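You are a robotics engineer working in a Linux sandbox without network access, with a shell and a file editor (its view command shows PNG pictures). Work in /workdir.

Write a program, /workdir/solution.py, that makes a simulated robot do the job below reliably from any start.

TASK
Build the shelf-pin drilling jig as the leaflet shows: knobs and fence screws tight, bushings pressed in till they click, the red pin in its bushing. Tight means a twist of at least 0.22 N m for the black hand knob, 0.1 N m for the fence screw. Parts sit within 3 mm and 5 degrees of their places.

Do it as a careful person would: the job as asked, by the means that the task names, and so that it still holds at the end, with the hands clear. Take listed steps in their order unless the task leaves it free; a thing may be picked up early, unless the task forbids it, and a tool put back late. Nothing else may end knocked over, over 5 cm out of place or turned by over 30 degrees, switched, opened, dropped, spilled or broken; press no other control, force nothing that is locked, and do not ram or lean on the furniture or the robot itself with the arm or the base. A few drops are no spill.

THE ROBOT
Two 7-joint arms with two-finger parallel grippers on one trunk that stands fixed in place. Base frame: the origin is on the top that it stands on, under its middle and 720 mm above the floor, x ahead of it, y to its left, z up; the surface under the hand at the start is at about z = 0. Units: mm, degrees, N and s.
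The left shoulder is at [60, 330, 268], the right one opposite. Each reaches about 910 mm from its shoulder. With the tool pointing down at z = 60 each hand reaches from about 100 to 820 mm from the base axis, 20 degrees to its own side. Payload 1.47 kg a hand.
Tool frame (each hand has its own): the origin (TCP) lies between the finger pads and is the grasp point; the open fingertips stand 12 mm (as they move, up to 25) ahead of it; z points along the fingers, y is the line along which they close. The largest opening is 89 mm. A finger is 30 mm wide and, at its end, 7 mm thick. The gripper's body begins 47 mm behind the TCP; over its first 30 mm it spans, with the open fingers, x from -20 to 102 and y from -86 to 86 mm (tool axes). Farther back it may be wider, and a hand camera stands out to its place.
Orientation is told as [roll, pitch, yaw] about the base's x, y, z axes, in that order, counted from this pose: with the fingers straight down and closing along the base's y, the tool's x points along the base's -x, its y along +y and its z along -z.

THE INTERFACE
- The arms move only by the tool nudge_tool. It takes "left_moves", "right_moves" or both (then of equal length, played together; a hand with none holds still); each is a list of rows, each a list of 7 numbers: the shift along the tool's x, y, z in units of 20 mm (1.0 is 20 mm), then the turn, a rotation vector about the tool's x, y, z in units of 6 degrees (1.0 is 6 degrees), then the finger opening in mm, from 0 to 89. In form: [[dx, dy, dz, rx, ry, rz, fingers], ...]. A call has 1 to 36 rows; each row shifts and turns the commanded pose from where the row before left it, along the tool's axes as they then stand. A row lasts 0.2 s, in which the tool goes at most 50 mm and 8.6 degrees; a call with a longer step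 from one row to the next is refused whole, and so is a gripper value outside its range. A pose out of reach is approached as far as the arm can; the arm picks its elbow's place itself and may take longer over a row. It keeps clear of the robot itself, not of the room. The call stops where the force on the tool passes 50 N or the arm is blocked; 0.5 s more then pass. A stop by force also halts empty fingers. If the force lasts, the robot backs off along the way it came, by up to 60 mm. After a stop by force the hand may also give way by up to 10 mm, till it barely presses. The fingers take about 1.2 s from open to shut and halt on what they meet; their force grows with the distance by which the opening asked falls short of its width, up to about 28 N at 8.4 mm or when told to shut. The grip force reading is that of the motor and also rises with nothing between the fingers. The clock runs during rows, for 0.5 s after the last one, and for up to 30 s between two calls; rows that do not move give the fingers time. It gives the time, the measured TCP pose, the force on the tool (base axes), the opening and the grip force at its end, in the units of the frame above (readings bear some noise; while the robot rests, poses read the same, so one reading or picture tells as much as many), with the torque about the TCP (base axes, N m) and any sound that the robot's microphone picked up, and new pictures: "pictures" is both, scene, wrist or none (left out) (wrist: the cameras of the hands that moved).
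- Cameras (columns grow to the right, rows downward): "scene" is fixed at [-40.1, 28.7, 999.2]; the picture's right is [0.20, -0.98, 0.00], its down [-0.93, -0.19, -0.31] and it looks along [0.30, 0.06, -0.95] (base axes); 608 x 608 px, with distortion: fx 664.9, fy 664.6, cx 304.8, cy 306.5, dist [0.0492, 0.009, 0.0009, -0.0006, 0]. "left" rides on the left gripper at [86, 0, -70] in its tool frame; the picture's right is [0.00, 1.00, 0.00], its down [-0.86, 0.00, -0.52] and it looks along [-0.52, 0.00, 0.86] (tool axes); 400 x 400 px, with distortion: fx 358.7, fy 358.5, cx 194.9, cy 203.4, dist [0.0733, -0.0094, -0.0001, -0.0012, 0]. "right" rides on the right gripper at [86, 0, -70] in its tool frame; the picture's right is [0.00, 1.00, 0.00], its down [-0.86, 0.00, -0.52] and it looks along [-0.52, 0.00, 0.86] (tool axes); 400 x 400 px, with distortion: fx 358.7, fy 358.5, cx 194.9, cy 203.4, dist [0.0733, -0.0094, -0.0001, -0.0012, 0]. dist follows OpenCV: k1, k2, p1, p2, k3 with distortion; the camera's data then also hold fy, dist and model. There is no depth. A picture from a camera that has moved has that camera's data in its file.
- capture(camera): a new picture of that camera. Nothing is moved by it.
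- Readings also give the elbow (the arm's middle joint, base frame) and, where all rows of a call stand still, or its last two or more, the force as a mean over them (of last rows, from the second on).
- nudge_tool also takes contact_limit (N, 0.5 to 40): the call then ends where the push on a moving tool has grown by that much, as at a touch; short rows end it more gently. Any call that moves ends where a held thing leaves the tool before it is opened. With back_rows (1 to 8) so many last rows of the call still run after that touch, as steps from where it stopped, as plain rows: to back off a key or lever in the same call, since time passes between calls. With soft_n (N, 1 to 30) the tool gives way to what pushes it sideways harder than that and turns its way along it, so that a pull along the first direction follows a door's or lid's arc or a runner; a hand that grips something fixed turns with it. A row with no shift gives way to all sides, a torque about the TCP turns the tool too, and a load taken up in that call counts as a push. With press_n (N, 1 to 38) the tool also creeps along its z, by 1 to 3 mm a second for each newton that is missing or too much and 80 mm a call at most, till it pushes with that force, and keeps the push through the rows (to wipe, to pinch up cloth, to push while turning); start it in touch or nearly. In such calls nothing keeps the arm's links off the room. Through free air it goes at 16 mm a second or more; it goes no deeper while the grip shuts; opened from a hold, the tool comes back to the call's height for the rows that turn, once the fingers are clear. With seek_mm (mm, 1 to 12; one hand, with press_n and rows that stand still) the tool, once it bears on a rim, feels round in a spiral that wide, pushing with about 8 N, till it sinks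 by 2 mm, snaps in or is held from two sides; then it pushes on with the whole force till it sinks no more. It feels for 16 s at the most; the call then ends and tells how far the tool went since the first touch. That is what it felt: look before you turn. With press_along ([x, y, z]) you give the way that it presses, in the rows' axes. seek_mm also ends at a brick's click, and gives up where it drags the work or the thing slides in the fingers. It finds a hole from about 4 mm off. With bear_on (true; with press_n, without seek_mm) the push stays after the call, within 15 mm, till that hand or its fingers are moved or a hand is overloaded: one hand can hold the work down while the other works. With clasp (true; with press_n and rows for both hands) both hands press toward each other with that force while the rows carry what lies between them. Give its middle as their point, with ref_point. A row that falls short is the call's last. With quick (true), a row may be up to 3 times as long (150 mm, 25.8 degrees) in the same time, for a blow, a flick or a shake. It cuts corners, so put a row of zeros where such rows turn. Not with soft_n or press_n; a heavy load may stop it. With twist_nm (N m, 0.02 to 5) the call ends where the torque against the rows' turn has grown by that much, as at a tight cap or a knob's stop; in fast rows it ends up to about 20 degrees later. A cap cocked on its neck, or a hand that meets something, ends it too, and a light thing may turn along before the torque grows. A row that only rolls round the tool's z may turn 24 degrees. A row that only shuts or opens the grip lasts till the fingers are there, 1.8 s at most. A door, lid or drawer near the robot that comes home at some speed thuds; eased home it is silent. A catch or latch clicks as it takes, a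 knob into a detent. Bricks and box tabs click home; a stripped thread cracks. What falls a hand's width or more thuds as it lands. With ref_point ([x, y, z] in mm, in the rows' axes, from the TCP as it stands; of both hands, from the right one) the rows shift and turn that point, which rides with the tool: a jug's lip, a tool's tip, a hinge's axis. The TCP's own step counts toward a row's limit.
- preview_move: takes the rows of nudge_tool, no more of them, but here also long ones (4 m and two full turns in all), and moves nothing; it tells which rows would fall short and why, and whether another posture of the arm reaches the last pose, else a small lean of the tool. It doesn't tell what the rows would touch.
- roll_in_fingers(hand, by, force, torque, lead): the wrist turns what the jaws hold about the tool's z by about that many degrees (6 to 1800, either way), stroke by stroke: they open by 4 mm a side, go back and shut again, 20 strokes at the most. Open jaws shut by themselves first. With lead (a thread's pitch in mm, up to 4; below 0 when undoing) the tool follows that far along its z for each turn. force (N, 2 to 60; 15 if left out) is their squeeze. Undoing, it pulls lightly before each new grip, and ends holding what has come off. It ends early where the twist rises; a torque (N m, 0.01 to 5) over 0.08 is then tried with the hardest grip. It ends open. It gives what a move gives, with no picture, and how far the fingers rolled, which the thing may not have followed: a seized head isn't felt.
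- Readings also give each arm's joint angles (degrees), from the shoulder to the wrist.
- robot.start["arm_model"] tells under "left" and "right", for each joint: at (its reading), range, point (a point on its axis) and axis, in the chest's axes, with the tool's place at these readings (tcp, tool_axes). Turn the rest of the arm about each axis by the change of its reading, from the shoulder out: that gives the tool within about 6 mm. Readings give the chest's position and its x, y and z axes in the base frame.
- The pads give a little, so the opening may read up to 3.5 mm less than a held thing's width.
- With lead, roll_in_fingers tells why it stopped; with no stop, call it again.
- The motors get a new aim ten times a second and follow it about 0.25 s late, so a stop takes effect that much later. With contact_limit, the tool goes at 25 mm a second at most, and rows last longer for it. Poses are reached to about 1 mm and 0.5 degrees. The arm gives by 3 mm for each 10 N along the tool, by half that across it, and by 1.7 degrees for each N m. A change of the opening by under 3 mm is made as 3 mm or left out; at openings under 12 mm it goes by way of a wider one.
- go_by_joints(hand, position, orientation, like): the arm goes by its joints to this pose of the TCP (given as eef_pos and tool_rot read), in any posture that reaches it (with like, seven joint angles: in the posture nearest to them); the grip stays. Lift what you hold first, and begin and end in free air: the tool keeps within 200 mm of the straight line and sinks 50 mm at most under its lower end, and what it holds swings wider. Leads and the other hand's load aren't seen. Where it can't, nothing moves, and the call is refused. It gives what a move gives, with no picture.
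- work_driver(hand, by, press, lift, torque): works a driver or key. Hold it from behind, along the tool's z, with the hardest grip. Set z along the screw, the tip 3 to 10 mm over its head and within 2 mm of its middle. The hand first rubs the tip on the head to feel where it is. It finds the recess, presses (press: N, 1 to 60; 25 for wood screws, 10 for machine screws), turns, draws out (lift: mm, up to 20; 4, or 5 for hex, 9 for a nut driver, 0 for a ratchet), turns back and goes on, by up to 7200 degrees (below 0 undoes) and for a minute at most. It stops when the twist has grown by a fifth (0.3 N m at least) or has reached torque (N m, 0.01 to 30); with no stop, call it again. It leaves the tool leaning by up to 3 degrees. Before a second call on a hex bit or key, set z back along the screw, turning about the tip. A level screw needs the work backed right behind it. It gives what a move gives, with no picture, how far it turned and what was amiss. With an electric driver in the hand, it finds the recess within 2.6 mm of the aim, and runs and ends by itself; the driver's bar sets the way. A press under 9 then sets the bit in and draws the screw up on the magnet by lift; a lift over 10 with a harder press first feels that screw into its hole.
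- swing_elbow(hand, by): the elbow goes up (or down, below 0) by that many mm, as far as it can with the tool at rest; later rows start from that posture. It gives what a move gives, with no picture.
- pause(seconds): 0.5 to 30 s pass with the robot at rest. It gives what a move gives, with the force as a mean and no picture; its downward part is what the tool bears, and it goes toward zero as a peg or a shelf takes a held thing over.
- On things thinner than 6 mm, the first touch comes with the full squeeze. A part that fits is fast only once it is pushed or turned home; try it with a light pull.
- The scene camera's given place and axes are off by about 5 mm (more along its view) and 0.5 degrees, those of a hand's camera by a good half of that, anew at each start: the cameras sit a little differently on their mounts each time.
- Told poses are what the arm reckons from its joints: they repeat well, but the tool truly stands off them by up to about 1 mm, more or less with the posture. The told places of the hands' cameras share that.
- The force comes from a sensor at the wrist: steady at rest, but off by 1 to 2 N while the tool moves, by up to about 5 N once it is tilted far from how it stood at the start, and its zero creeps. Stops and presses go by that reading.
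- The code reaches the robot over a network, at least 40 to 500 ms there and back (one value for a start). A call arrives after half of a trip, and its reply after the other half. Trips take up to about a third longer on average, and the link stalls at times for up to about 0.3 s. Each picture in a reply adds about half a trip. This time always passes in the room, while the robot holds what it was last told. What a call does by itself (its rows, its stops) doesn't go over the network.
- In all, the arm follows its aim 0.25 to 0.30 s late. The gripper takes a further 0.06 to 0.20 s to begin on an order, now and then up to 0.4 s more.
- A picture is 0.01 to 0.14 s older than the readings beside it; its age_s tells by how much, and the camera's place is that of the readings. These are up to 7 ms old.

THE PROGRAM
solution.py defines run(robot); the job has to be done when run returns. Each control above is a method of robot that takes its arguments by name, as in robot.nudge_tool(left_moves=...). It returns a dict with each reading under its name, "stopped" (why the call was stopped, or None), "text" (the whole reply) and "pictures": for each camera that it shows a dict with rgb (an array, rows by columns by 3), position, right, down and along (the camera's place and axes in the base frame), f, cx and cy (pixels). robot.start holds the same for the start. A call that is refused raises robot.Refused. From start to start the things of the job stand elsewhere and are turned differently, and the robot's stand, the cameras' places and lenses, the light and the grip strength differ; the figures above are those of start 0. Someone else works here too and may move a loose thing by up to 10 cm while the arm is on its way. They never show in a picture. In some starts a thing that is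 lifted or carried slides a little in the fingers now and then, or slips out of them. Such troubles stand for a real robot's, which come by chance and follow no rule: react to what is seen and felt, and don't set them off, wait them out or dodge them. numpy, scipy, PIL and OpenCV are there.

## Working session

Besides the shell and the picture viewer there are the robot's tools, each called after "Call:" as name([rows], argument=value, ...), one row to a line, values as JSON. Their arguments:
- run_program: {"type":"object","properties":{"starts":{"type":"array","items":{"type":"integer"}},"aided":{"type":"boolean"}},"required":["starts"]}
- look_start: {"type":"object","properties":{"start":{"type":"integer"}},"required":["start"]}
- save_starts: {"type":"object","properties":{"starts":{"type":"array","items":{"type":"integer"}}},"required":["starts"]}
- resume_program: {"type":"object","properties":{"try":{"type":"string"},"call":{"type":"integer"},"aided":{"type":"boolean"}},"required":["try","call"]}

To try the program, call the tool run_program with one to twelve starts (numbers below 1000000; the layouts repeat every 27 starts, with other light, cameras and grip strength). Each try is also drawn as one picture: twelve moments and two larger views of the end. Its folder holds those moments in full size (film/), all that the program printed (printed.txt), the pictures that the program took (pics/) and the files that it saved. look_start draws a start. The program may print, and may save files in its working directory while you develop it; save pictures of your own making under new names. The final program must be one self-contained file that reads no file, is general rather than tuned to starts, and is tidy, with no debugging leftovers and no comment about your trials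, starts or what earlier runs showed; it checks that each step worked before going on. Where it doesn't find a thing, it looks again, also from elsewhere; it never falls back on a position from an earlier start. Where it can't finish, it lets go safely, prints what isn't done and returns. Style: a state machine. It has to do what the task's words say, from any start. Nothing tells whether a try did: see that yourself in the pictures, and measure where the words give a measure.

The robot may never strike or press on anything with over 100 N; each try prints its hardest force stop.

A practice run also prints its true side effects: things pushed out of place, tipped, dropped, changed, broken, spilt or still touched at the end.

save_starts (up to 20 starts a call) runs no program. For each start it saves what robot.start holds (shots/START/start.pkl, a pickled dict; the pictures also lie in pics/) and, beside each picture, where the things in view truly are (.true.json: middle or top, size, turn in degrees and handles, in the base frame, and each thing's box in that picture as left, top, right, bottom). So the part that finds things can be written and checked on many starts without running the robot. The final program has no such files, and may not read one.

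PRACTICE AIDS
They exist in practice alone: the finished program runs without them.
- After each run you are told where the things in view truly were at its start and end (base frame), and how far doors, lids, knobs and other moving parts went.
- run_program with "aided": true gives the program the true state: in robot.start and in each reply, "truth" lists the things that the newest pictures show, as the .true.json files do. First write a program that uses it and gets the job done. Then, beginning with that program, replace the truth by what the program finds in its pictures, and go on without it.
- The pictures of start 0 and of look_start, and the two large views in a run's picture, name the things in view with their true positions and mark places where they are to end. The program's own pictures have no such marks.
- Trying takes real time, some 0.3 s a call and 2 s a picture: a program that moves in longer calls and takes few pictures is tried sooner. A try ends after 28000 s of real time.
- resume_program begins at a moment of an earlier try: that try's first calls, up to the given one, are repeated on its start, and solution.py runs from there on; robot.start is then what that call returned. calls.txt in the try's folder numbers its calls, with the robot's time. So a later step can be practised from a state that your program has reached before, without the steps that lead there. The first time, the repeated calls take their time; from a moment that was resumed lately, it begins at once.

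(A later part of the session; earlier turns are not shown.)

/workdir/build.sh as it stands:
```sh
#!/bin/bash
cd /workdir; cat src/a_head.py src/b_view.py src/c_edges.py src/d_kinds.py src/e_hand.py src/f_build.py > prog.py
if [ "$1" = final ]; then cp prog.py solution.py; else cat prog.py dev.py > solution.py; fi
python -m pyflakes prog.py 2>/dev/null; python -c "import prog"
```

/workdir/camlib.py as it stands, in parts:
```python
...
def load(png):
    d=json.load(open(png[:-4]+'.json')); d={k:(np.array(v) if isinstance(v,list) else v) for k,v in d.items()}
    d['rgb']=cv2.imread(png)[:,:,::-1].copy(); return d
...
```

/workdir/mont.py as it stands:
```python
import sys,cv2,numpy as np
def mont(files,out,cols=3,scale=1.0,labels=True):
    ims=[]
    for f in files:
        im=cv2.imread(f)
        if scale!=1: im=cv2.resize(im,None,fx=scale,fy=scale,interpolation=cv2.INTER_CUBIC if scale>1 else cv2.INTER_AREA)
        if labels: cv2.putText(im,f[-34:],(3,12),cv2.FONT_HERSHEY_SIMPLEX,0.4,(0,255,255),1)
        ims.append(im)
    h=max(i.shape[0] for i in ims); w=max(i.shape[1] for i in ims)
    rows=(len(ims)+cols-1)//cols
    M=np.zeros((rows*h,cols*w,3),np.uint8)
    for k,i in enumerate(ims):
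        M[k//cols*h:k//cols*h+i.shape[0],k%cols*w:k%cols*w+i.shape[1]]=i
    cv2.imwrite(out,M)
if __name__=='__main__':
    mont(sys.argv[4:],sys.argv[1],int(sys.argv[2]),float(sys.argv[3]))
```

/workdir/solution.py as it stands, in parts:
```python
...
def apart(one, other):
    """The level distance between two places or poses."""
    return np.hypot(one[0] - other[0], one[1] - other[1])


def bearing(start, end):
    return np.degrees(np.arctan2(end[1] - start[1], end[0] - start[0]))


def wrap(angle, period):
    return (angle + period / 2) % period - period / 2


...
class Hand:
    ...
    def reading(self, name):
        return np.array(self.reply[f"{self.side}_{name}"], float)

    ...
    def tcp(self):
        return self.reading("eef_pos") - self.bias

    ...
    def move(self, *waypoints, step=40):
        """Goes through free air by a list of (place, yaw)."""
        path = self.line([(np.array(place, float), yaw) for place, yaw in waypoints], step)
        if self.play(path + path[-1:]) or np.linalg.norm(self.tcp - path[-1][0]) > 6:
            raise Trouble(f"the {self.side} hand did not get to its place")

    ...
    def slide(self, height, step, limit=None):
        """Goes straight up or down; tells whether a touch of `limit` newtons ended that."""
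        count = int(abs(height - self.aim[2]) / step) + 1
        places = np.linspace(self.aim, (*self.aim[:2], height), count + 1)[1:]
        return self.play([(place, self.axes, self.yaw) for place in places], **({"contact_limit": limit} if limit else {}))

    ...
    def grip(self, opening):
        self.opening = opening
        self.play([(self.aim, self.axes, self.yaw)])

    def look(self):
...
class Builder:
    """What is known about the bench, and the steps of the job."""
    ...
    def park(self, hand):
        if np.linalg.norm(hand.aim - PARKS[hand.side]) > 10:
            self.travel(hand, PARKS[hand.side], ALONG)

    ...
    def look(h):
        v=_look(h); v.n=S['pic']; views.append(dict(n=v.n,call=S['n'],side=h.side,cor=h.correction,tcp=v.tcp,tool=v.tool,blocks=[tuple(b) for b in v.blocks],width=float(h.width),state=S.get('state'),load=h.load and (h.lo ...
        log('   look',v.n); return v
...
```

```bash
cd /workdir && tail -14 runs/022_start40/trace.txt | cut -c1-260; echo; sed -n '/== fit washer 2/,$p' runs/022_start31/trace.txt | cut -c1-200 | head -24; cat dbg.py montr.py
```

```text
   find washer [63, 64] [251.2 -183.0 -0.0 20.0] 0.88*0.92 [260.5 -239.4 -61.8 25.4]L 0.66*0.72
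   find screw [63, 64] [306.0 -143.3 0.0 38.0] 0.77*0.88 [306.1 -193.2 0.0 38.0] 0.73*0.84 [263.7 -234.9 -0.0 38.0] 0.62*0.53 [253.9 -182.4 0.0 38.0] 0.41*0.53 [469.1 -301.7 -0.0 38.0] 0.42*0.40
   find driver [63, 64]
== fit washer 1 call 268 t 462.7
#269 472 r travel.move [250.6 -184.4 160.2] [0.1 -0.1 -90.0] F[0.0 0.1 -0.2] Tz0.01 w 35.2  
   look 65
#271 474 r travel.move [251.4 -184.1 95.4] [0.1 -0.1 -90.0] F[-0.4 0.1 0.0] Tz0.01 w 35.2  
   look 66
   find washer [65, 66] [252.0 -182.9 -0.0 20.0] 0.82*0.90
#273 476 r settle.move [251.9 -183.6 54.2] [0.1 -0.1 -90.0] F[-0.3 -0.1 -0.2] Tz0.01 w 35.2  
#274 480 r fetch.slide [252.3 -183.6 42.5] [0.1 -0.1 -90.0] F[0.0 -0.5 0.3] Tz0.01 w 35.2 STOP stopped in row 19 (right hand): the force on the tool changed by as much as was asked; the commanded pose now lies on the row's line, as far along as  
#275 482 r fetch.grip [253.9 -182.8 45.5] [0.2 0.2 -90.1] F[1.1 -2.1 6.9] Tz-0.01 w 12.4  
!! fit washer 1 Trouble('the fingers missed the washer')
#276 483 r travel.move [253.8 -183.1 45.9] [0.3 -0.4 -90.2] F[1.0 1.1 -2.1] Tz-0.07 w 12.4 STOP stopped in row 2 (right hand): the force on the tool passed its limit at 50 N (the readings are from after the stop); the commanded pose is now the me 

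== fit washer 2 call 194 t 321.9
#195 324 r travel.move [203.9 -274.0 159.7] [0.1 0.1 -100.0] F[0.4 0.2 -0.2] Tz0.00 w 33.7  
   look 45
#197 326 r travel.move [204.6 -274.0 105.2] [0.0 0.1 -99.9] F[0.5 0.0 -0.2] Tz0.00 w 33.7  
   look 46
   find washer [45, 46] [205.0 -274.3 -0.0 30.0] 1.00*1.00
#199 327 r settle.move [206.4 -273.3 72.5] [-0.3 -0.3 -91.5] F[0.1 0.1 -0.1] Tz0.01 w 33.7  
!! fit washer 2 Trouble('the right hand did not get to its place')
#200 328 r recover.grip [206.3 -273.4 72.3] [-0.4 -0.3 -91.5] F[0.3 0.0 -0.1] Tz0.00 w 43.5  
#201 331 r recover.slide [205.9 -273.0 160.2] [-0.3 -0.2 -91.5] F[0.4 0.0 -0.3] Tz-0.01 w 43.5  
#202 333 r travel.move [299.4 -340.2 319.9] [-0.2 0.0 -90.5] F[0.5 0.0 0.0] Tz0.00 w 43.5  
#203 335 l travel.move [242.0 315.0 320.0] [0.2 0.3 -90.1] F[0.0 0.0 0.1] Tz-0.01 w 88.7  
   look 47
#205 337 l travel.move [342.1 315.9 320.0] [-0.1 0.0 -90.1] F[0.0 0.1 0.0] Tz-0.01 w 88.7  
   look 48
#207 340 l travel.move [342.0 105.5 319.9] [-0.1 0.0 -90.1] F[-0.2 0.3 0.2] Tz-0.01 w 88.7  
   look 49
#209 341 l travel.move [271.4 105.8 319.5] [-0.1 0.1 -90.1] F[0.5 0.2 -0.3] Tz0.00 w 88.7  
   look 50
#211 344 l travel.move [298.4 429.8 319.7] [-0.1 -0.2 -89.8] F[0.5 -0.1 0.0] Tz-0.02 w 88.7  
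#212 346 r travel.move [322.5 -213.9 319.9] [-0.1 0.0 -90.1] F[0.1 0.0 -0.1] Tz0.00 w 88.7  
   look 51
#214 348 r travel.move [222.5 -244.5 319.7] [-0.1 0.0 -90.1] F[0.3 -0.1 -0.3] Tz0.00 w 88.7  
   look 52
def overlay(v,outlines,pose,half=32,scale=4,centre=None):
    o=np.array([pose[0],pose[1],pose[3]]); u0,v0=v.pixels(o[None] if centre is None else np.array([centre])); u0,v0=float(u0[0]),float(v0[0])
    M=np.array([[-scale,0,scale*(u0+half)],[0,-scale,scale*(v0+half)]],float)
    im=cv2.warpAffine(np.ascontiguousarray(v.picture['rgb']),M,(int(2*half*scale),)*2,flags=cv2.INTER_CUBIC)
    for P,N,mix,drop in outlines:
        P=o+P@turn(pose[2]).T; N=N@turn(pose[2]).T; f=((v.eye-P)*N).sum(1)>0; P[f,2]-=drop; k=np.isfinite(P[:,2]); P,N=P[k],N[k]; k=v.sees(P); P,N=P[k],N[k]
        if not len(P): continue
        t=edge_offsets(v,np.array(mix,float),P,N,1.0)
        for (a,b),tt in zip(np.c_[v.pixels(P)],t):
            q=M@[a,b,1]; cv2.circle(im,(int(q[0]*16),int(q[1]*16)),16,(0,255,0) if abs(tt)<0.5 else (255,0,255),-1,cv2.LINE_AA,4)
    return im
import sys,cv2,numpy as np
from mont import *
out,cols,scale=sys.argv[1],int(sys.argv[2]),float(sys.argv[3])
fs=[]
for i,f in enumerate(sys.argv[4:]):
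    im=cv2.imread(f)[::-1,::-1]; cv2.imwrite(f'/tmp/r{i}_{f.split("/")[-1]}',im); fs.append(f'/tmp/r{i}_{f.split("/")[-1]}')
mont(fs,out,cols,scale)
```

```bash
cd /workdir && ls runs | tr '\n' ' '; grep -il "washer" runs/*/printed.txt | tr '\n' ' '; grep -n "calibrate.slide\|cal \[" runs/022_start40/trace.txt | cut -c1-160; python montr.py m1.png 3 1.2 runs/022_start40/pics/*033*right.png runs/022_start40/pics/*034*right.png runs/022_start40/pics/*066*right.png; ls runs/022_start40/pics | sed -n 1,12p
```

```text
002_start1 004_start0 005_start0 006_start0 007_start0 008_start0 009_start0 010_start0 011_start0 012_start0 013_start0 014_start0 015_start0 016_start0 017_start0 018_start0 019_start0 020_start0 021_start14 021_start21 021_start3 021_start4 021_start5 021_start9 022_start31 022_start40 runs/009_start0/printed.txt runs/021_start14/printed.txt runs/021_start21/printed.txt runs/021_start3/printed.txt runs/021_start4/printed.txt runs/021_start5/printed.txt runs/021_start9/printed.txt runs/022_start31/printed.txt runs/022_start40/printed.txt 39:   cal [2.9 2.1 -2.9] [0.0 -0.1 -0.5] [0.28 -0.82 0.00] [-0.11 37.91 104.03]
41:#18 44 l calibrate.slide [246.5 59.8 43.1] [0.0 -0.2 -89.9] F[-0.1 0.5 0.4] Tz0.01 w 24.0 STOP stopped in row 14 (left hand): the force on the tool changed b
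42:#19 46 l calibrate.slide [246.1 59.8 159.4] [0.1 -0.4 -89.8] F[-0.2 0.1 0.0] Tz0.01 w 24.0  
58:   cal [0.4 -2.1 1.6] [0.4 -0.3 0.2] [-0.20 -0.96 0.00] [0.06 38.51 102.95]
60:#34 87 r calibrate.slide [247.1 60.0 43.0] [-0.1 0.0 -90.1] F[-0.3 0.0 0.5] Tz0.01 w 24.0 STOP stopped in row 15 (right hand): the force on the tool changed 
61:#35 88 r calibrate.slide [245.7 59.5 159.5] [-0.1 0.0 -90.1] F[-0.2 -0.1 -0.3] Tz-0.01 w 24.0  
000_left.json
000_left.png
000_right.json
000_right.png
000_scene.json
000_scene.png
005_left.json
005_left.png
008_left.json
008_left.png
010_left.json
010_left.png[ WARN:0@0.016] global loadsave.cpp:275 findDecoder imread_('runs/022_start40/pics/*033*right.png'): can't open/read file: check file path/integrity
Traceback (most recent call last):
  File "/workdir/montr.py", line 6, in <module>
    im=cv2.imread(f)[::-1,::-1]; cv2.imwrite(f'/tmp/r{i}_{f.split("/")[-1]}',im); fs.append(f'/tmp/r{i}_{f.split("/")[-1]}')
       ~~~~~~~~~~~~~^^^^^^^^^^^
TypeError: 'NoneType' object is not subscriptable
```

```bash
cd /workdir && python montr.py m1.png 3 1.2 runs/022_start40/pics/166_right.png runs/022_start40/pics/168_right.png runs/022_start40/pics/272_right.png; cat runs/009_start0/printed.txt | cut -c1-200 | tail -30; grep -n -i "washer" runs/009_start0/solution.py | head
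```

```text
   TRUTH jig base [271.0, 61.0, 37.0] -91.0 0
   TRUTH fender washer [250.0, 186.0, 57.0] -91.0 0
   TRUTH fender washer [247.0, -64.0, 57.0] -75.0 0
 141.6 l go: [400.9, 301.2, 200.8] [0.1, 0.1, 180.0] F [0.0, -0.1, 0.0] T [0.02, 0.01, 0.0] w 44.8 0.0 j7 2.9  
 144.8 l go: [444.7, 221.0, 89.4] [0.1, -0.2, 90.1] F [-0.1, -0.1, 0.2] T [0.02, -0.02, 0.0] w 49.7 0.0 j7 -73.8  
 146.3 l go: [444.3, 221.4, 34.9] [0.2, -0.2, 90.2] F [0.1, -0.4, 0.0] T [0.05, 0.01, -0.01] w 49.7 0.1 j7 -73.2  
 147.7 l grip: [444.2, 221.4, 34.9] [0.1, -0.2, 90.2] F [0.1, -0.3, 0.5] T [0.04, 0.02, 0.0] w 34.0 28.0 j7 -73.2  
 149.3 l go: [445.2, 220.9, 55.4] [0.1, -0.2, 90.2] F [-0.1, -0.3, -0.2] T [0.04, 0.0, -0.01] w 34.0 28.2 j7 -73.4  
 151.3 l go: [444.7, 221.4, 140.3] [0.1, -0.2, 90.2] F [0.0, -0.1, -0.1] T [0.02, 0.0, -0.01] w 34.0 27.8 j7 -74.1  
 154.0 l go: [248.0, 185.0, 144.2] [0.1, -0.2, 90.2] F [0.2, 0.1, -0.3] T [-0.01, 0.04, -0.01] w 34.0 28.1 j7 -60.2  
 155.7 l go: [247.8, 186.3, 112.8] [-0.3, 0.0, 90.2] F [-0.1, -0.2, -0.4] T [0.03, -0.02, -0.01] w 34.0 27.7 j7 -60.3  
 157.6 l enter: [248.7, 185.9, 108.6] [-0.3, 0.0, 90.2] F [0.0, 0.6, 0.2] T [0.06, 0.01, 0.0] w 34.0 28.1 j7 -60.3 stopped in row 7 (left hand): the force on the tool changed by as much as was asked; 
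 179.4 l roll_in_fingers: [248.6, 184.2, 105.8] [-0.2, -0.2, 119.7] F [-0.2, 0.0, 0.1] T [0.0, -0.03, 0.0] w 0.0 22.8 j7 -22.1 the grip shut on nothing {'fingers rolled': 150.0, 'strokes': 2}
t_eef_pos: [249.8, -201.4, 276.6]
right_tool_rot: [-0.5, 0.2, 0.4]
right_contact_force: [0.0, -0.3, 0.2]
right_mean force: [0.04, -0.3, 0.19]
right_wrist_torque: [0.05, 0.0, -0.01]
right_gripper_width: 34.3
right_finger_force: 0.1
right_joint angles: [48.0, -51.8, -9.3, 148.6, -7.6, 83.4, -137.2]
right_elbow: [-65.9, -482.9, 490.1]
chest position: [-0.1, -0.0, 268.1]
chest axes: [[1.0, 0.0, 0.0], [0.0, 1.0, 0.0], [0.0, 0.0, 1.0]]
fingers rolled: 150.0
strokes: 2
stopped: the grip shut on nothing
   TRUTH jig base [271.0, 61.0, 37.0] -91.0 0
   TRUTH black hand knob [159.0, 190.0, 11.0] 70.0 0
   TRUTH black hand knob [440.0, 309.0, 11.0] -65.0 0
9:    truth(robot.capture(camera='scene'),'base','washer')[ WARN:0@0.008] global loadsave.cpp:275 findDecoder imread_('runs/022_start40/pics/166_right.png'): can't open/read file: check file path/integrity
Traceback (most recent call last):
  File "/workdir/montr.py", line 6, in <module>
    im=cv2.imread(f)[::-1,::-1]; cv2.imwrite(f'/tmp/r{i}_{f.split("/")[-1]}',im); fs.append(f'/tmp/r{i}_{f.split("/")[-1]}')
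       ~~~~~~~~~~~~~^^^^^^^^^^^
TypeError: 'NoneType' object is not subscriptable
```

View /workdir/m1.png

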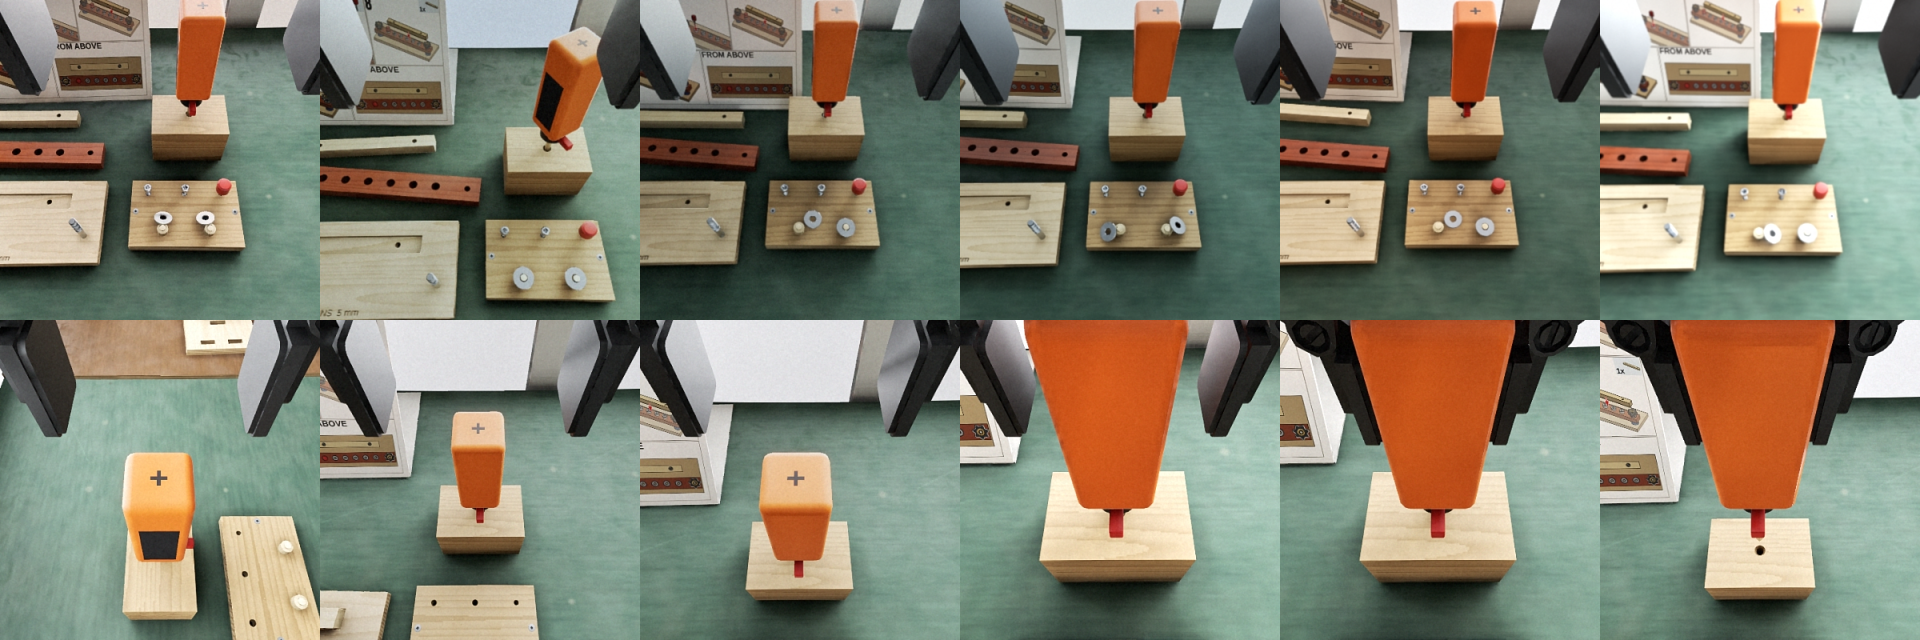

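```bash
cd /workdir && ls runs/022_start40/pics | grep png | tr '\n' ' '; head -5 runs/022_start40/calls.txt
```

```text
000_left.png 000_right.png 000_scene.png 005_left.png 008_left.png 010_left.png 013_left.png 015_left.png 018_left.png 021_left.png 029_right.png 032_right.png 034_right.png 037_right.png 039_right.png 042_right.png 051_left.png 053_left.png 055_left.png 058_left.png 062_right.png 064_right.png 068_left.png 070_left.png 081_left.png 101_left.png 104_left.png 106_left.png 116_left.png 135_left.png 139_right.png 141_right.png 143_right.png 153_right.png 195_right.png 197_right.png 199_right.png 211_left.png 213_left.png 216_left.png 218_left.png 221_right.png 223_right.png 226_right.png 228_right.png 240_left.png 242_left.png 244_left.png 246_left.png 249_right.png 251_right.png 254_right.png 256_right.png 268_left.png 270_left.png 272_left.png 274_left.png 277_right.png 279_right.png 282_right.png 284_right.png 295_left.png 298_left.png 300_left.png 302_left.png 305_right.png 307_right.png 310_right.png 312_right.png 1 3.7 s nudge_tool
2 7.4 s nudge_tool
3 10.1 s nudge_tool
4 10.3 s capture
5 15.1 s nudge_tool
```

```bash
cd /workdir && cat > pic.sh <<'EOF'
#!/bin/bash
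# pic.sh run cols scale n1 n2 ... -> montage of the looks with these numbers
r=$1; c=$2; s=$3; shift 3; F=()
for n in "$@"; do F+=("runs/$r/pics/$(ls runs/$r/pics | grep png | grep -v '^000' | sort -n | sed -n ${n}p)"); done
echo ${F[@]} | sed 's/runs[^ ]*pics.//g'; python montr.py m1.png $c $s "${F[@]}"
EOF
chmod +x pic.sh; ls runs/022_start40/pics | grep png | grep -v '^000' | wc -l; grep -c "^   look" runs/022_start40/trace.txt; ./pic.sh 022_start40 3 1.3 33 34 66
```

```text
66
66
197_right.png 199_right.png 312_right.png
```

View /workdir/m1.png

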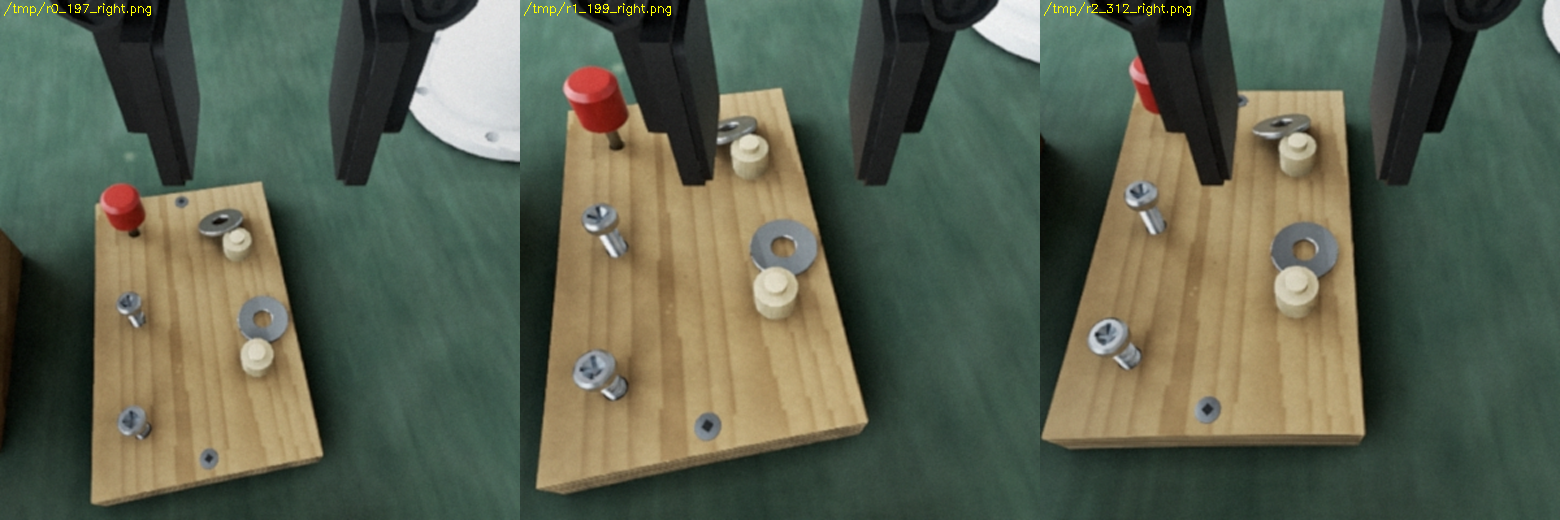

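```bash
cd /workdir && cat > x1.py <<'EOF'

def _run(robot):
    b=Builder(robot); h=b.right; b.park(b.left)
    def where():
        T=[t for t in robot.capture(camera='right')['truth'] if 'washer' in t['name'] and t['tilt']<5 and t['centre'][2]<22]
        return np.array(T[0]['centre'],float) if T else None
    h.opening=34; h.move(((250,-185,200),-90))
    for pre,start,end in ((0,28,23),(1.5,34,0),(1.5,28,23),(4,34,0),(4,28,23),(7,34,0)):
        p=where()
        if p is None: print('none'); break
        yaw=bearing(p,(254,-165))-180; yaw=wrap(yaw+90,360)-90
        h.opening=34
        h.move(((p[0],p[1]-0.8,55),yaw)); h.slide(38,0.7,2); z0=h.tcp[2]
        if pre: h.slide(h.aim[2]-pre,1)
        f0=h.reading('contact_force')[2]; z1=h.tcp[2]
        if start!=34: h.grip(start)
        h.grip(end); w=h.width; z2=h.tcp[2]; f=h.reading('contact_force')
        ok=w>21
        if ok: h.slide(55,2)
        print(pre,start,end,'at',p,'z',z0,z1,z2,'f',f0,f,'w',w,h.width,h.reading('finger_force'))
        if ok: h.look(); h.slide(38,0.7,2)
        h.grip(34); h.slide(150,20)
EOF
./build.sh; cat x1.py >> solution.py
```

```text
(no output)
```

Call:
run_program(starts=[40], aided=true)

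```text
start 40: the program ran to its end; ended at 113 s after 61 calls; force stops 1, the hardest at 50 N; side effects: none; picture: runs/023_start40/film.png
truly, at the start (base frame, mm): jig base middle [270.0, 60.0, 37.0], turned -90.0 degrees; guide bar middle [372.0, 91.0, 9.0], turned -93.0 degrees; jig fence middle [439.0, 29.0, 10.0], turned -87.0 degrees; jig spacer middle [443.0, 169.0, 10.0], turned -77.0 degrees; fender washer middle [248.0, -184.0, 19.0], turned -92.0 degrees; jig spacer middle [378.0, 269.0, 10.0], turned -63.0 degrees; fender washer middle [261.0, -240.0, 24.0], turned -87.0 degrees; index pin middle [306.0, -245.0, 26.0], turned -90.0 degrees; drill bushing middle [254.0, 365.0, 21.0], turned -90.0 degrees; drill bushing middle [254.0, 315.0, 21.0], turned -90.0 degrees; drill bushing middle [254.0, 265.0, 21.0], turned -90.0 degrees; drill bushing middle [306.0, 365.0, 21.0], turned -90.0 degrees; drill bushing middle [306.0, 315.0, 21.0], turned -90.0 degrees; drill bushing middle [306.0, 265.0, 21.0], turned -90.0 degrees; black hand knob middle [454.0, 254.0, 11.0], turned -112.0 degrees; fence screw middle [306.0, -145.0, 21.0], turned -90.0 degrees
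truly, at the end (base frame, mm): jig base middle [270.0, 60.0, 37.0], turned -90.0 degrees; guide bar middle [372.0, 91.0, 9.0], turned -93.0 degrees; jig fence middle [439.0, 29.0, 10.0], turned -87.0 degrees; jig spacer middle [443.0, 169.0, 10.0], turned -77.0 degrees; fender washer middle [247.0, -184.0, 19.0], turned -81.0 degrees; jig spacer middle [378.0, 269.0, 10.0], turned -63.0 degrees; fender washer middle [261.0, -240.0, 24.0], turned -87.0 degrees; index pin middle [306.0, -245.0, 26.0], turned -90.0 degrees; drill bushing middle [254.0, 365.0, 21.0], turned -90.0 degrees; drill bushing middle [254.0, 315.0, 21.0], turned -90.0 degrees; drill bushing middle [254.0, 265.0, 21.0], turned -90.0 degrees; drill bushing middle [306.0, 365.0, 21.0], turned -90.0 degrees; drill bushing middle [306.0, 315.0, 21.0], turned -90.0 degrees; drill bushing middle [306.0, 265.0, 21.0], turned -90.0 degrees; black hand knob middle [454.0, 254.0, 11.0], turned -112.0 degrees; fence screw middle [306.0, -145.0, 21.0], turned -90.0 degrees
0 28 23 at [ 248. -184.   19.] z 42.9 42.9 43.4 f 0.3 [ 0.1 -0.6  0.8] w 23.2 22.8 0.2
1.5 34 0 at [ 248. -184.   19.] z 42.9 42.9 45.0 f 3.0 [-6.   0.4 12.4] w 10.4 10.4 27.7
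1.5 28 23 at [ 251. -185.   19.] z 42.6 42.6 43.1 f 3.4 [-1.2 -0.3  5.8] w 23.6 22.4 0.0
4 34 0 at [ 251. -186.   19.] z 42.8 42.6 43.3 f 6.8 [-2.7 -1.2 11.6] w 23.2 0.0 22.4
4 28 23 at [ 252. -186.   19.] z 42.5 42.5 43.3 f 12.7 [ 0.4 -0.2  0.4] w 23.6 23.6 0.0
7 34 0 at [ 253. -186.   19.] z 42.7 42.6 43.0 f 15.9 [-3.6 -6.  22.6] w 23.6 4.8 1.5
calls 61 t 113.2 cpu 0
```

```bash
cd /workdir && cut -c1-150 runs/023_start40/trace.txt | grep -v "^      T" | sed -n 3,70p | cut -d' ' -f1,4-40 | sed 's/STOP stopped in row/STOP/; s/(right hand): the force on the tool//' | cut -c1-130; ./pic.sh 023_start40 6 0.8 1 2 3 4 5 6 7 8 9 10 11
```

```text
#4 _run.move [248.1 -184.7 55.2] [-0.2 0.0 -107.4] F[0.1 0.2 0.0] Tz0.00 w 34.0  
#5 _run.slide [247.5 -184.8 42.9] [-0.2 0.0 -107.4] F[-0.1 0.1 0.3] Tz0.01 w 34.0 STOP 20  chan
#6 _run.grip [247.7 -184.7 43.3] [-0.1 0.0 -107.4] F[0.3 -0.2 1.0] Tz-0.01 w 28.0  
#7 _run.grip [247.6 -184.9 43.4] [-0.1 0.0 -107.4] F[0.1 -0.6 0.8] Tz-0.02 w 23.2  
#8 _run.slide [247.7 -185.0 55.1] [-0.1 0.0 -107.4] F[-0.3 0.0 -0.3] Tz-0.01 w 22.8  
 look 2
#10 _run.slide [247.6 -184.8 43.1] [-0.1 0.0 -107.4] F[-0.2 -0.4 1.1] Tz0.00 w 23.2 STOP 18  ch
#11 _run.grip [247.5 -184.9 43.1] [-0.1 0.0 -107.4] F[-0.3 -0.1 0.2] Tz0.00 w 34.0  
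#12 _run.slide [247.5 -185.4 149.9] [-0.1 0.0 -107.5] F[-0.4 -0.3 -0.5] Tz0.01 w 34.0  
#14 _run.move [248.3 -184.5 55.2] [-0.1 0.0 -107.4] F[-0.2 -0.2 0.1] Tz0.00 w 34.0  
#15 _run.slide [248.3 -184.7 42.9] [-0.1 0.0 -107.4] F[-0.3 0.0 0.2] Tz0.00 w 34.0 STOP 20  cha
#16 _run.slide [248.5 -184.5 42.9] [0.0 0.0 -107.5] F[-1.1 -0.8 3.0] Tz-0.02 w 34.0  
#17 _run.grip [248.2 -183.6 45.0] [-0.1 0.1 -107.3] F[-6.0 0.4 12.4] Tz0.07 w 10.4  
#18 _run.grip [248.1 -183.7 45.0] [-0.1 0.0 -107.3] F[-0.2 0.1 -0.1] Tz0.00 w 34.4  
#19 _run.slide [248.1 -184.3 146.4] [0.0 0.1 -107.8] F[-0.3 -0.1 -0.3] Tz0.00 w 34.4  
#21 _run.move [250.5 -185.8 55.0] [0.1 -0.4 -98.4] F[-0.6 0.0 0.0] Tz0.00 w 34.4  
#22 _run.slide [251.0 -185.5 42.6] [0.1 -0.4 -98.5] F[-0.4 -0.1 0.5] Tz0.00 w 34.4 STOP 19  cha
#23 _run.slide [251.2 -185.4 42.6] [0.1 -0.3 -98.4] F[-1.1 -0.9 3.4] Tz0.01 w 34.4  
#24 _run.grip [251.9 -185.5 42.9] [0.0 0.0 -98.1] F[-1.4 -0.3 5.2] Tz0.02 w 27.2  
#25 _run.grip [251.9 -185.5 43.1] [0.1 0.1 -98.5] F[-1.2 -0.3 5.8] Tz0.01 w 23.6  
#26 _run.slide [251.2 -185.8 55.5] [0.0 0.1 -98.6] F[-0.3 -0.1 -0.2] Tz0.00 w 22.4  
 look 5
#28 _run.slide [251.4 -185.9 44.7] [0.0 0.0 -98.6] F[-0.4 -0.3 0.2] Tz0.00 w 22.4 STOP 18  chan
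#29 _run.grip [251.4 -185.8 44.7] [0.0 0.0 -98.6] F[-0.3 0.0 -0.2] Tz0.01 w 34.4  
#30 _run.slide [251.1 -185.8 150.0] [0.0 -0.1 -98.5] F[0.0 0.2 0.1] Tz0.00 w 34.4  
#32 _run.move [250.8 -186.7 54.6] [-0.1 -0.2 -98.1] F[-0.2 0.1 -0.3] Tz0.01 w 34.4  
#33 _run.slide [250.7 -187.1 42.8] [0.0 -0.2 -98.1] F[-0.3 0.1 0.4] Tz0.00 w 34.4 STOP 19  chan
#34 _run.slide [253.0 -186.6 42.6] [0.0 0.0 -98.0] F[0.7 -3.8 6.8] Tz0.03 w 30.8  
#35 _run.grip [252.3 -185.8 43.3] [0.3 0.1 -98.0] F[-2.7 -1.2 11.6] Tz-0.03 w 23.2  
#36 _run.slide [251.8 -186.6 44.4] [-0.1 -0.1 -97.9] F[-0.2 -3.8 2.1] Tz-0.01 w 0.0 STOP 1  pas
 look 7
#38 _run.slide [251.9 -186.6 44.3] [0.0 -0.1 -97.9] F[-1.6 -2.7 2.4] Tz0.01 w 0.0 STOP 2  chang
#39 _run.grip [251.9 -186.7 44.3] [0.1 0.0 -98.0] F[-0.1 0.1 -0.2] Tz0.00 w 34.0  
#40 _run.slide [251.8 -186.2 149.4] [0.3 0.2 -98.0] F[-0.3 -0.1 -0.3] Tz0.00 w 34.0  
#42 _run.move [252.1 -185.7 55.5] [0.1 0.1 -95.7] F[-0.3 -0.2 -0.2] Tz0.00 w 34.0  
#43 _run.slide [252.9 -186.1 42.5] [0.2 0.1 -95.7] F[-0.4 -0.5 -0.1] Tz0.00 w 34.0 STOP 21  cha
#44 _run.slide [252.9 -186.0 42.5] [0.1 0.0 -95.7] F[-2.5 -6.5 12.7] Tz0.04 w 34.4  
#45 _run.grip [252.8 -185.8 42.9] [-0.1 0.0 -95.3] F[-0.2 -0.5 0.8] Tz-0.01 w 28.0 STOP 1 (right hand): the held thing left the to
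#46 _run.grip [252.8 -185.6 43.3] [0.0 0.0 -95.3] F[0.4 -0.2 0.4] Tz0.01 w 23.6  
#47 _run.slide [252.8 -185.4 55.4] [0.0 0.0 -95.3] F[0.3 -0.2 0.1] Tz0.00 w 23.6  
 look 9
#49 _run.slide [252.7 -185.7 43.2] [0.0 0.0 -95.3] F[-0.4 -0.3 0.5] Tz0.00 w 23.6 STOP 19  chan
#50 _run.grip [252.6 -185.7 43.1] [-0.1 0.0 -95.3] F[-0.3 -0.2 -0.3] Tz0.00 w 33.6  
#51 _run.slide [252.4 -185.9 150.8] [0.0 0.1 -95.3] F[0.1 0.1 0.0] Tz0.00 w 33.6  
#53 _run.move [252.5 -187.0 54.4] [-0.3 -0.2 -93.1] F[0.1 0.1 -0.1] Tz0.00 w 33.6  
#54 _run.slide [253.0 -186.5 42.7] [-0.2 -0.1 -92.6] F[0.0 0.0 -0.1] Tz0.00 w 33.6 STOP 19  ch
#55 _run.slide [255.0 -185.9 42.6] [0.0 0.0 -92.6] F[-2.0 -4.1 15.9] Tz0.04 w 31.2  
#56 _run.grip [255.5 -185.2 43.0] [0.0 0.0 -92.6] F[-3.6 -6.0 22.6] Tz0.04 w 23.6  
#57 _run.slide [252.6 -186.9 45.0] [0.0 0.0 -92.6] F[-0.2 0.0 -0.2] Tz0.00 w 4.8 STOP 6 (right hand): the held thing left the too
 look 11
#59 _run.slide [252.9 -187.0 44.4] [0.0 0.0 -92.6] F[-0.7 0.2 -0.2] Tz0.00 w 0.0 STOP 4  chang
#60 _run.grip [252.8 -187.1 44.3] [0.0 0.0 -92.6] F[0.1 0.1 -0.3] Tz0.00 w 34.0  
#61 _run.slide [252.0 -187.4 149.9] [0.1 0.1 -92.6] F[0.1 -0.1 -0.3] Tz0.00 w 34.0  
004_right.png 011_right.png 016_right.png 026_right.png 035_right.png 040_right.png 047_right.png 052_right.png 061_right.png 066_right.png 074_right.png
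```

View /workdir/m1.png

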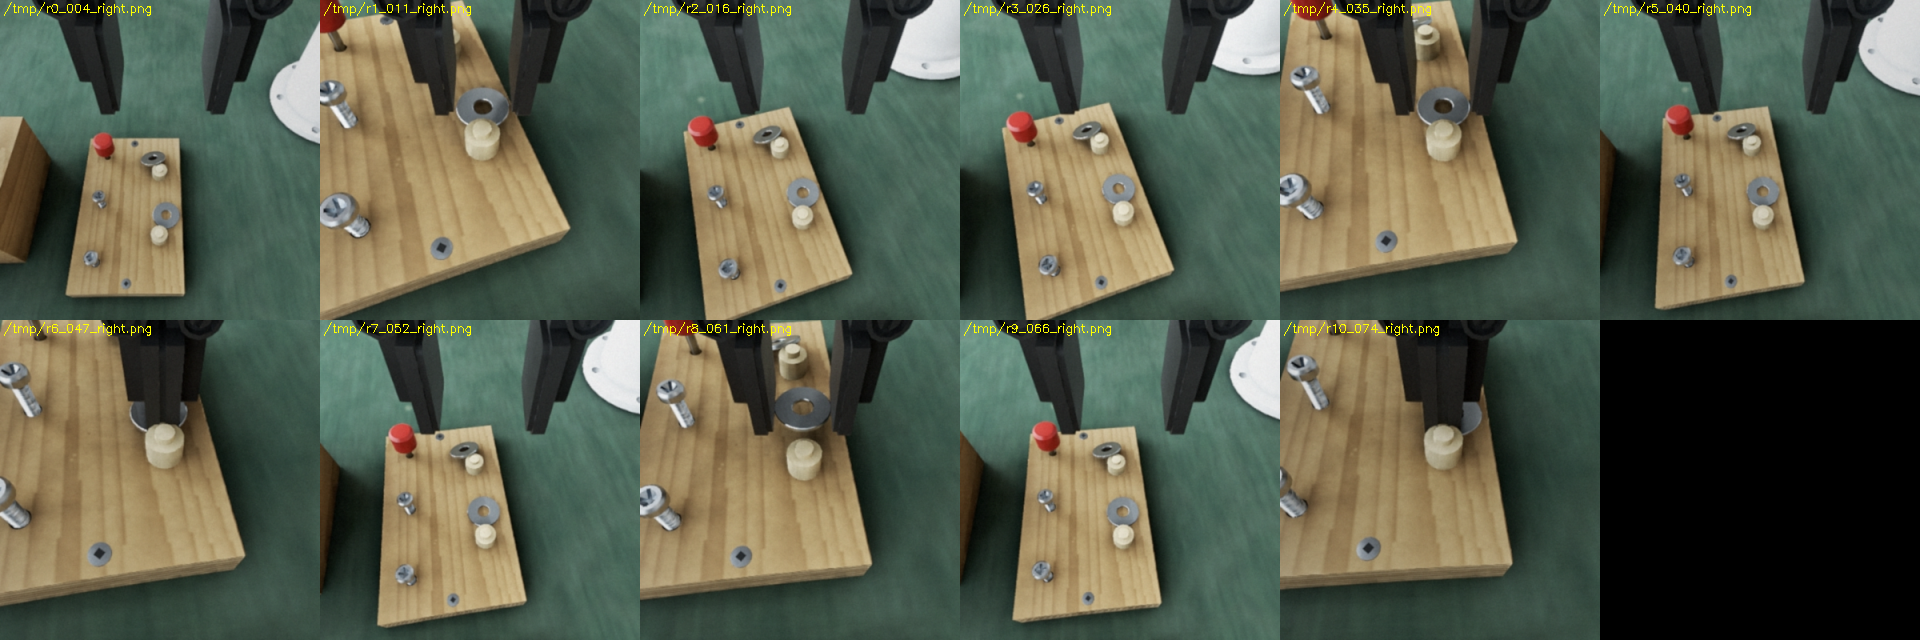

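```bash
cd /workdir && cat > x1.py <<'EOF'

def _run(robot):
    b=Builder(robot); h=b.right; b.park(b.left)
    def where(z=22):
        T=[t for t in robot.capture(camera='right')['truth'] if 'washer' in t['name'] and (z>22 or t['tilt']<5 and t['centre'][2]<z)]
        return T
    h.opening=34; h.move(((260,-190,200),-90))
    for pre,end in ((1.5,22.3),(1.5,21.5),(1.5,20),(0,22),(0,21),(3,22),(3,21)):
        T=where()
        if not T: print('none'); break
        p=np.array(T[0]['centre'],float)
        peg=min(((254,-165),(254,-225)),key=lambda q:apart(q,p))
        yaw=bearing(p,peg)-180; yaw=wrap(yaw+90,180)-90
        h.opening=32
        h.move(((p[0],p[1]-0.8,55),yaw)); h.slide(38,0.7,2); z0=h.tcp[2]
        if pre: h.slide(h.aim[2]-pre,1)
        h.grip(end); w=h.width; z2=h.tcp[2]; f=h.reading('contact_force'); ff=h.reading('finger_force')
        s=h.slide(h.aim[2]+4,1) or h.slide(60,4)
        U=min(where(99),key=lambda t:apart(t['centre'],p))
        print(pre,end,'z',z0,z2,'f',f[2],'w',w,ff,'up',s,h.width,h.reading('finger_force'),U['centre'],U['tilt'])
        if U['centre'][2]>25: h.slide(38,1,2)
        h.grip(34); h.slide(150,20)
EOF
./build.sh; cat x1.py >> solution.py; python - <<'EOF'
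import json,glob
for s in range(27):
    for f in glob.glob(f'/workdir/shots/{s}/pics/*scene*.true.json'):
        T=json.load(open(f)); T=T if isinstance(T,list) else T.get('things',T)
        print(s,[(t['centre'],t.get('tilt')) for t in T if 'washer' in t['name']])
EOF
```

```text
0 [([254.0, -165.0, 29.0], 0), ([254.0, -225.0, 29.0], 0)]
1 [([247.0, -185.0, 19.0], 0), ([254.0, -225.0, 29.0], 0)]
2 [([254.0, -225.0, 29.0], 0)]
3 [([269.0, -166.0, 25.0], 31), ([269.0, -220.0, 24.0], 29)]
4 [([204.0, -215.0, 29.0], 0), ([204.0, -274.0, 29.0], 0)]
5 [([268.0, -183.0, 19.0], 0), ([254.0, -225.0, 29.0], 0)]
6 [([254.0, -165.0, 29.0], 0), ([251.0, -244.0, 19.0], 0)]
7 [([254.0, -165.0, 29.0], 0), ([250.0, -205.0, 19.0], 0)]
8 [([250.0, -181.0, 24.0], 27), ([254.0, -225.0, 29.0], 0)]
9 [([252.0, -150.0, 24.0], 30), ([260.0, -240.0, 24.0], 29)]
10 [([254.0, -165.0, 29.0], 0), ([252.0, -208.0, 24.0], 27)]
11 [([254.0, -165.0, 29.0], 0), ([254.0, -225.0, 29.0], 0)]
12 [([254.0, -180.0, 25.0], 29), ([254.0, -225.0, 29.0], 0)]
13 [([248.0, -184.0, 19.0], 0), ([261.0, -240.0, 24.0], 28)]
14 [([267.0, -185.0, 19.0], 0), ([254.0, -225.0, 29.0], 0)]
15 [([259.0, -184.0, 19.0], 0), ([254.0, -225.0, 29.0], 0)]
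16 [([254.0, -165.0, 29.0], 0), ([254.0, -225.0, 29.0], 0)]
17 [([252.0, -182.0, 24.0], 27), ([269.0, -222.0, 24.0], 29)]
18 [([254.0, -165.0, 29.0], 0), ([254.0, -225.0, 29.0], 0)]
19 [([272.0, -170.0, 19.0], 0), ([254.0, -225.0, 29.0], 0)]
20 [([254.0, -165.0, 29.0], 0), ([272.0, -206.0, 19.0], 0)]
21 [([254.0, -182.0, 24.0], 27), ([254.0, -225.0, 29.0], 0)]
22 [([254.0, -225.0, 29.0], 0)]
23 [([248.0, -186.0, 19.0], 0), ([254.0, -225.0, 29.0], 0)]
24 [([260.0, -143.0, 19.0], 0), ([269.0, -222.0, 24.0], 29)]
25 [([265.0, -181.0, 19.0], 0), ([254.0, -225.0, 29.0], 0)]
26 [([271.0, -185.0, 19.0], 0), ([254.0, -225.0, 29.0], 0)]
```

Call:
run_program(starts=[1,14], aided=true)

```text
start 1: the program ran to its end; ended at 107 s after 68 calls; force stops 0; side effects: none; picture: runs/024_start1/film.png
truly, at the start (base frame, mm): jig base middle [270.0, 60.0, 37.0], turned -90.0 degrees; guide bar middle [371.0, 44.0, 9.0], turned -94.0 degrees; jig fence middle [439.0, 34.0, 10.0], turned -94.0 degrees; jig spacer middle [364.0, 243.0, 10.0], turned -59.0 degrees; fender washer middle [247.0, -185.0, 19.0], turned -96.0 degrees; jig spacer middle [380.0, 333.0, 10.0], turned -109.0 degrees; fender washer middle [254.0, -225.0, 29.0], turned -90.0 degrees; index pin middle [306.0, -245.0, 26.0], turned -90.0 degrees; drill bushing middle [254.0, 365.0, 21.0], turned -90.0 degrees; drill bushing middle [254.0, 315.0, 21.0], turned -90.0 degrees; drill bushing middle [254.0, 265.0, 21.0], turned -90.0 degrees; drill bushing middle [306.0, 365.0, 21.0], turned -90.0 degrees; drill bushing middle [306.0, 315.0, 21.0], turned -90.0 degrees; drill bushing middle [306.0, 265.0, 21.0], turned -90.0 degrees; black hand knob middle [460.0, 236.0, 11.0],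 turned -73.0 degrees; fence screw middle [306.0, -145.0, 21.0], turned -90.0 degrees
truly, at the end (base frame, mm): jig base middle [270.0, 60.0, 37.0], turned -90.0 degrees; guide bar middle [371.0, 44.0, 9.0], turned -94.0 degrees; jig fence middle [439.0, 34.0, 10.0], turned -94.0 degrees; jig spacer middle [364.0, 243.0, 10.0], turned -59.0 degrees; fender washer middle [259.0, -184.0, 19.0], turned -82.0 degrees; jig spacer middle [380.0, 333.0, 10.0], turned -109.0 degrees; fender washer middle [254.0, -225.0, 29.0], turned -90.0 degrees; index pin middle [306.0, -245.0, 26.0], turned -90.0 degrees; drill bushing middle [254.0, 365.0, 21.0], turned -90.0 degrees; drill bushing middle [254.0, 315.0, 21.0], turned -90.0 degrees; drill bushing middle [254.0, 265.0, 21.0], turned -90.0 degrees; drill bushing middle [306.0, 365.0, 21.0], turned -90.0 degrees; drill bushing middle [306.0, 315.0, 21.0], turned -90.0 degrees; drill bushing middle [306.0, 265.0, 21.0], turned -90.0 degrees; black hand knob middle [460.0, 236.0, 11.0], turned -73.0 degrees; fence screw middle [306.0, -145.0, 21.0], turned -90.0 degrees
1.5 22.3 z 42.9 43.2 f 6.8 w 23.2 1.5 up False 22.3 0.0 [248.0, -185.0, 19.0] 0
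1.5 21.5 z 42.9 44.7 f 0.0 w 21.6 0.1 up False 21.6 0.1 [250.0, -185.0, 19.0] 0
1.5 20 z 42.5 45.0 f 0.9 w 20.0 0.2 up False 20.0 0.0 [252.0, -185.0, 19.0] 0
0 22 z 42.9 45.0 f 0.7 w 21.6 0.1 up False 21.6 0.0 [252.0, -185.0, 19.0] 0
0 21 z 42.6 44.8 f 0.2 w 20.9 0.0 up False 20.9 0.1 [253.0, -184.0, 19.0] 0
3 22 z 42.7 43.2 f 11.0 w 23.6 27.4 up True 21.2 0.1 [255.0, -184.0, 19.0] 0
3 21 z 43.2 43.4 f 8.3 w 23.6 17.7 up True 20.3 0.1 [259.0, -184.0, 19.0] 0
calls 68 t 107.0 cpu 0

start 14: the program ran to its end; ended at 132 s after 68 calls; force stops 1, the hardest at 50 N; side effects: none; picture: runs/024_start14/film.png
truly, at the start (base frame, mm): jig base middle [270.0, 60.0, 37.0], turned -90.0 degrees; guide bar middle [378.0, 57.0, 9.0], turned -95.0 degrees; jig fence middle [455.0, 54.0, 10.0], turned -95.0 degrees; jig spacer middle [352.0, 242.0, 10.0], turned -87.0 degrees; fender washer middle [267.0, -185.0, 19.0], turned -94.0 degrees; jig spacer middle [367.0, 397.0, 10.0], turned -93.0 degrees; fender washer middle [254.0, -225.0, 29.0], turned -90.0 degrees; index pin middle [306.0, -245.0, 26.0], turned -90.0 degrees; drill bushing middle [254.0, 365.0, 21.0], turned -90.0 degrees; drill bushing middle [254.0, 315.0, 21.0], turned -90.0 degrees; drill bushing middle [254.0, 265.0, 21.0], turned -90.0 degrees; drill bushing middle [306.0, 365.0, 21.0], turned -90.0 degrees; drill bushing middle [306.0, 315.0, 21.0], turned -90.0 degrees; drill bushing middle [306.0, 265.0, 21.0], turned -90.0 degrees; black hand knob middle [456.0, 188.0, 11.0], turned -88.0 degrees; fence screw middle [306.0, -145.0, 21.0], turned -90.0 degrees
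truly, at the end (base frame, mm): jig base middle [270.0, 60.0, 37.0], turned -90.0 degrees; guide bar middle [378.0, 57.0, 9.0], turned -95.0 degrees; jig fence middle [455.0, 54.0, 10.0], turned -95.0 degrees; jig spacer middle [352.0, 242.0, 10.0], turned -87.0 degrees; fender washer middle [265.0, -187.0, 19.0], turned -107.0 degrees; jig spacer middle [367.0, 397.0, 10.0], turned -93.0 degrees; fender washer middle [254.0, -225.0, 29.0], turned -90.0 degrees; index pin middle [306.0, -245.0, 26.0], turned -90.0 degrees; drill bushing middle [254.0, 365.0, 21.0], turned -90.0 degrees; drill bushing middle [254.0, 315.0, 21.0], turned -90.0 degrees; drill bushing middle [254.0, 265.0, 21.0], turned -90.0 degrees; drill bushing middle [306.0, 365.0, 21.0], turned -90.0 degrees; drill bushing middle [306.0, 315.0, 21.0], turned -90.0 degrees; drill bushing middle [306.0, 265.0, 21.0], turned -90.0 degrees; black hand knob middle [456.0, 188.0, 11.0], turned -88.0 degrees; fence screw middle [306.0, -145.0, 21.0], turned -90.0 degrees
1.5 22.3 z 43.2 43.3 f 4.8 w 23.5 3.0 up False 22.4 0.1 [266.0, -186.0, 19.0] 0
1.5 21.5 z 43.1 44.7 f 7.7 w 21.6 0.0 up True 21.3 0.1 [267.0, -186.0, 19.0] 0
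1.5 20 z 43.1 45.2 f 0.4 w 20.5 0.0 up False 20.5 0.0 [268.0, -185.0, 19.0] 0
0 22 z 43.0 45.4 f 2.4 w 21.6 0.1 up False 21.9 0.0 [267.0, -186.0, 19.0] 0
0 21 z 43.2 45.4 f 1.4 w 20.5 0.0 up False 20.5 0.1 [266.0, -187.0, 19.0] 0
3 22 z 42.8 45.4 f 0.5 w 21.6 0.9 up False 21.6 0.0 [265.0, -187.0, 19.0] 0
3 21 z 42.8 45.2 f 27.9 w 16.5 2.3 up True 21.3 0.1 [265.0, -187.0, 19.0] 0
calls 68 t 132.2 cpu 0
```

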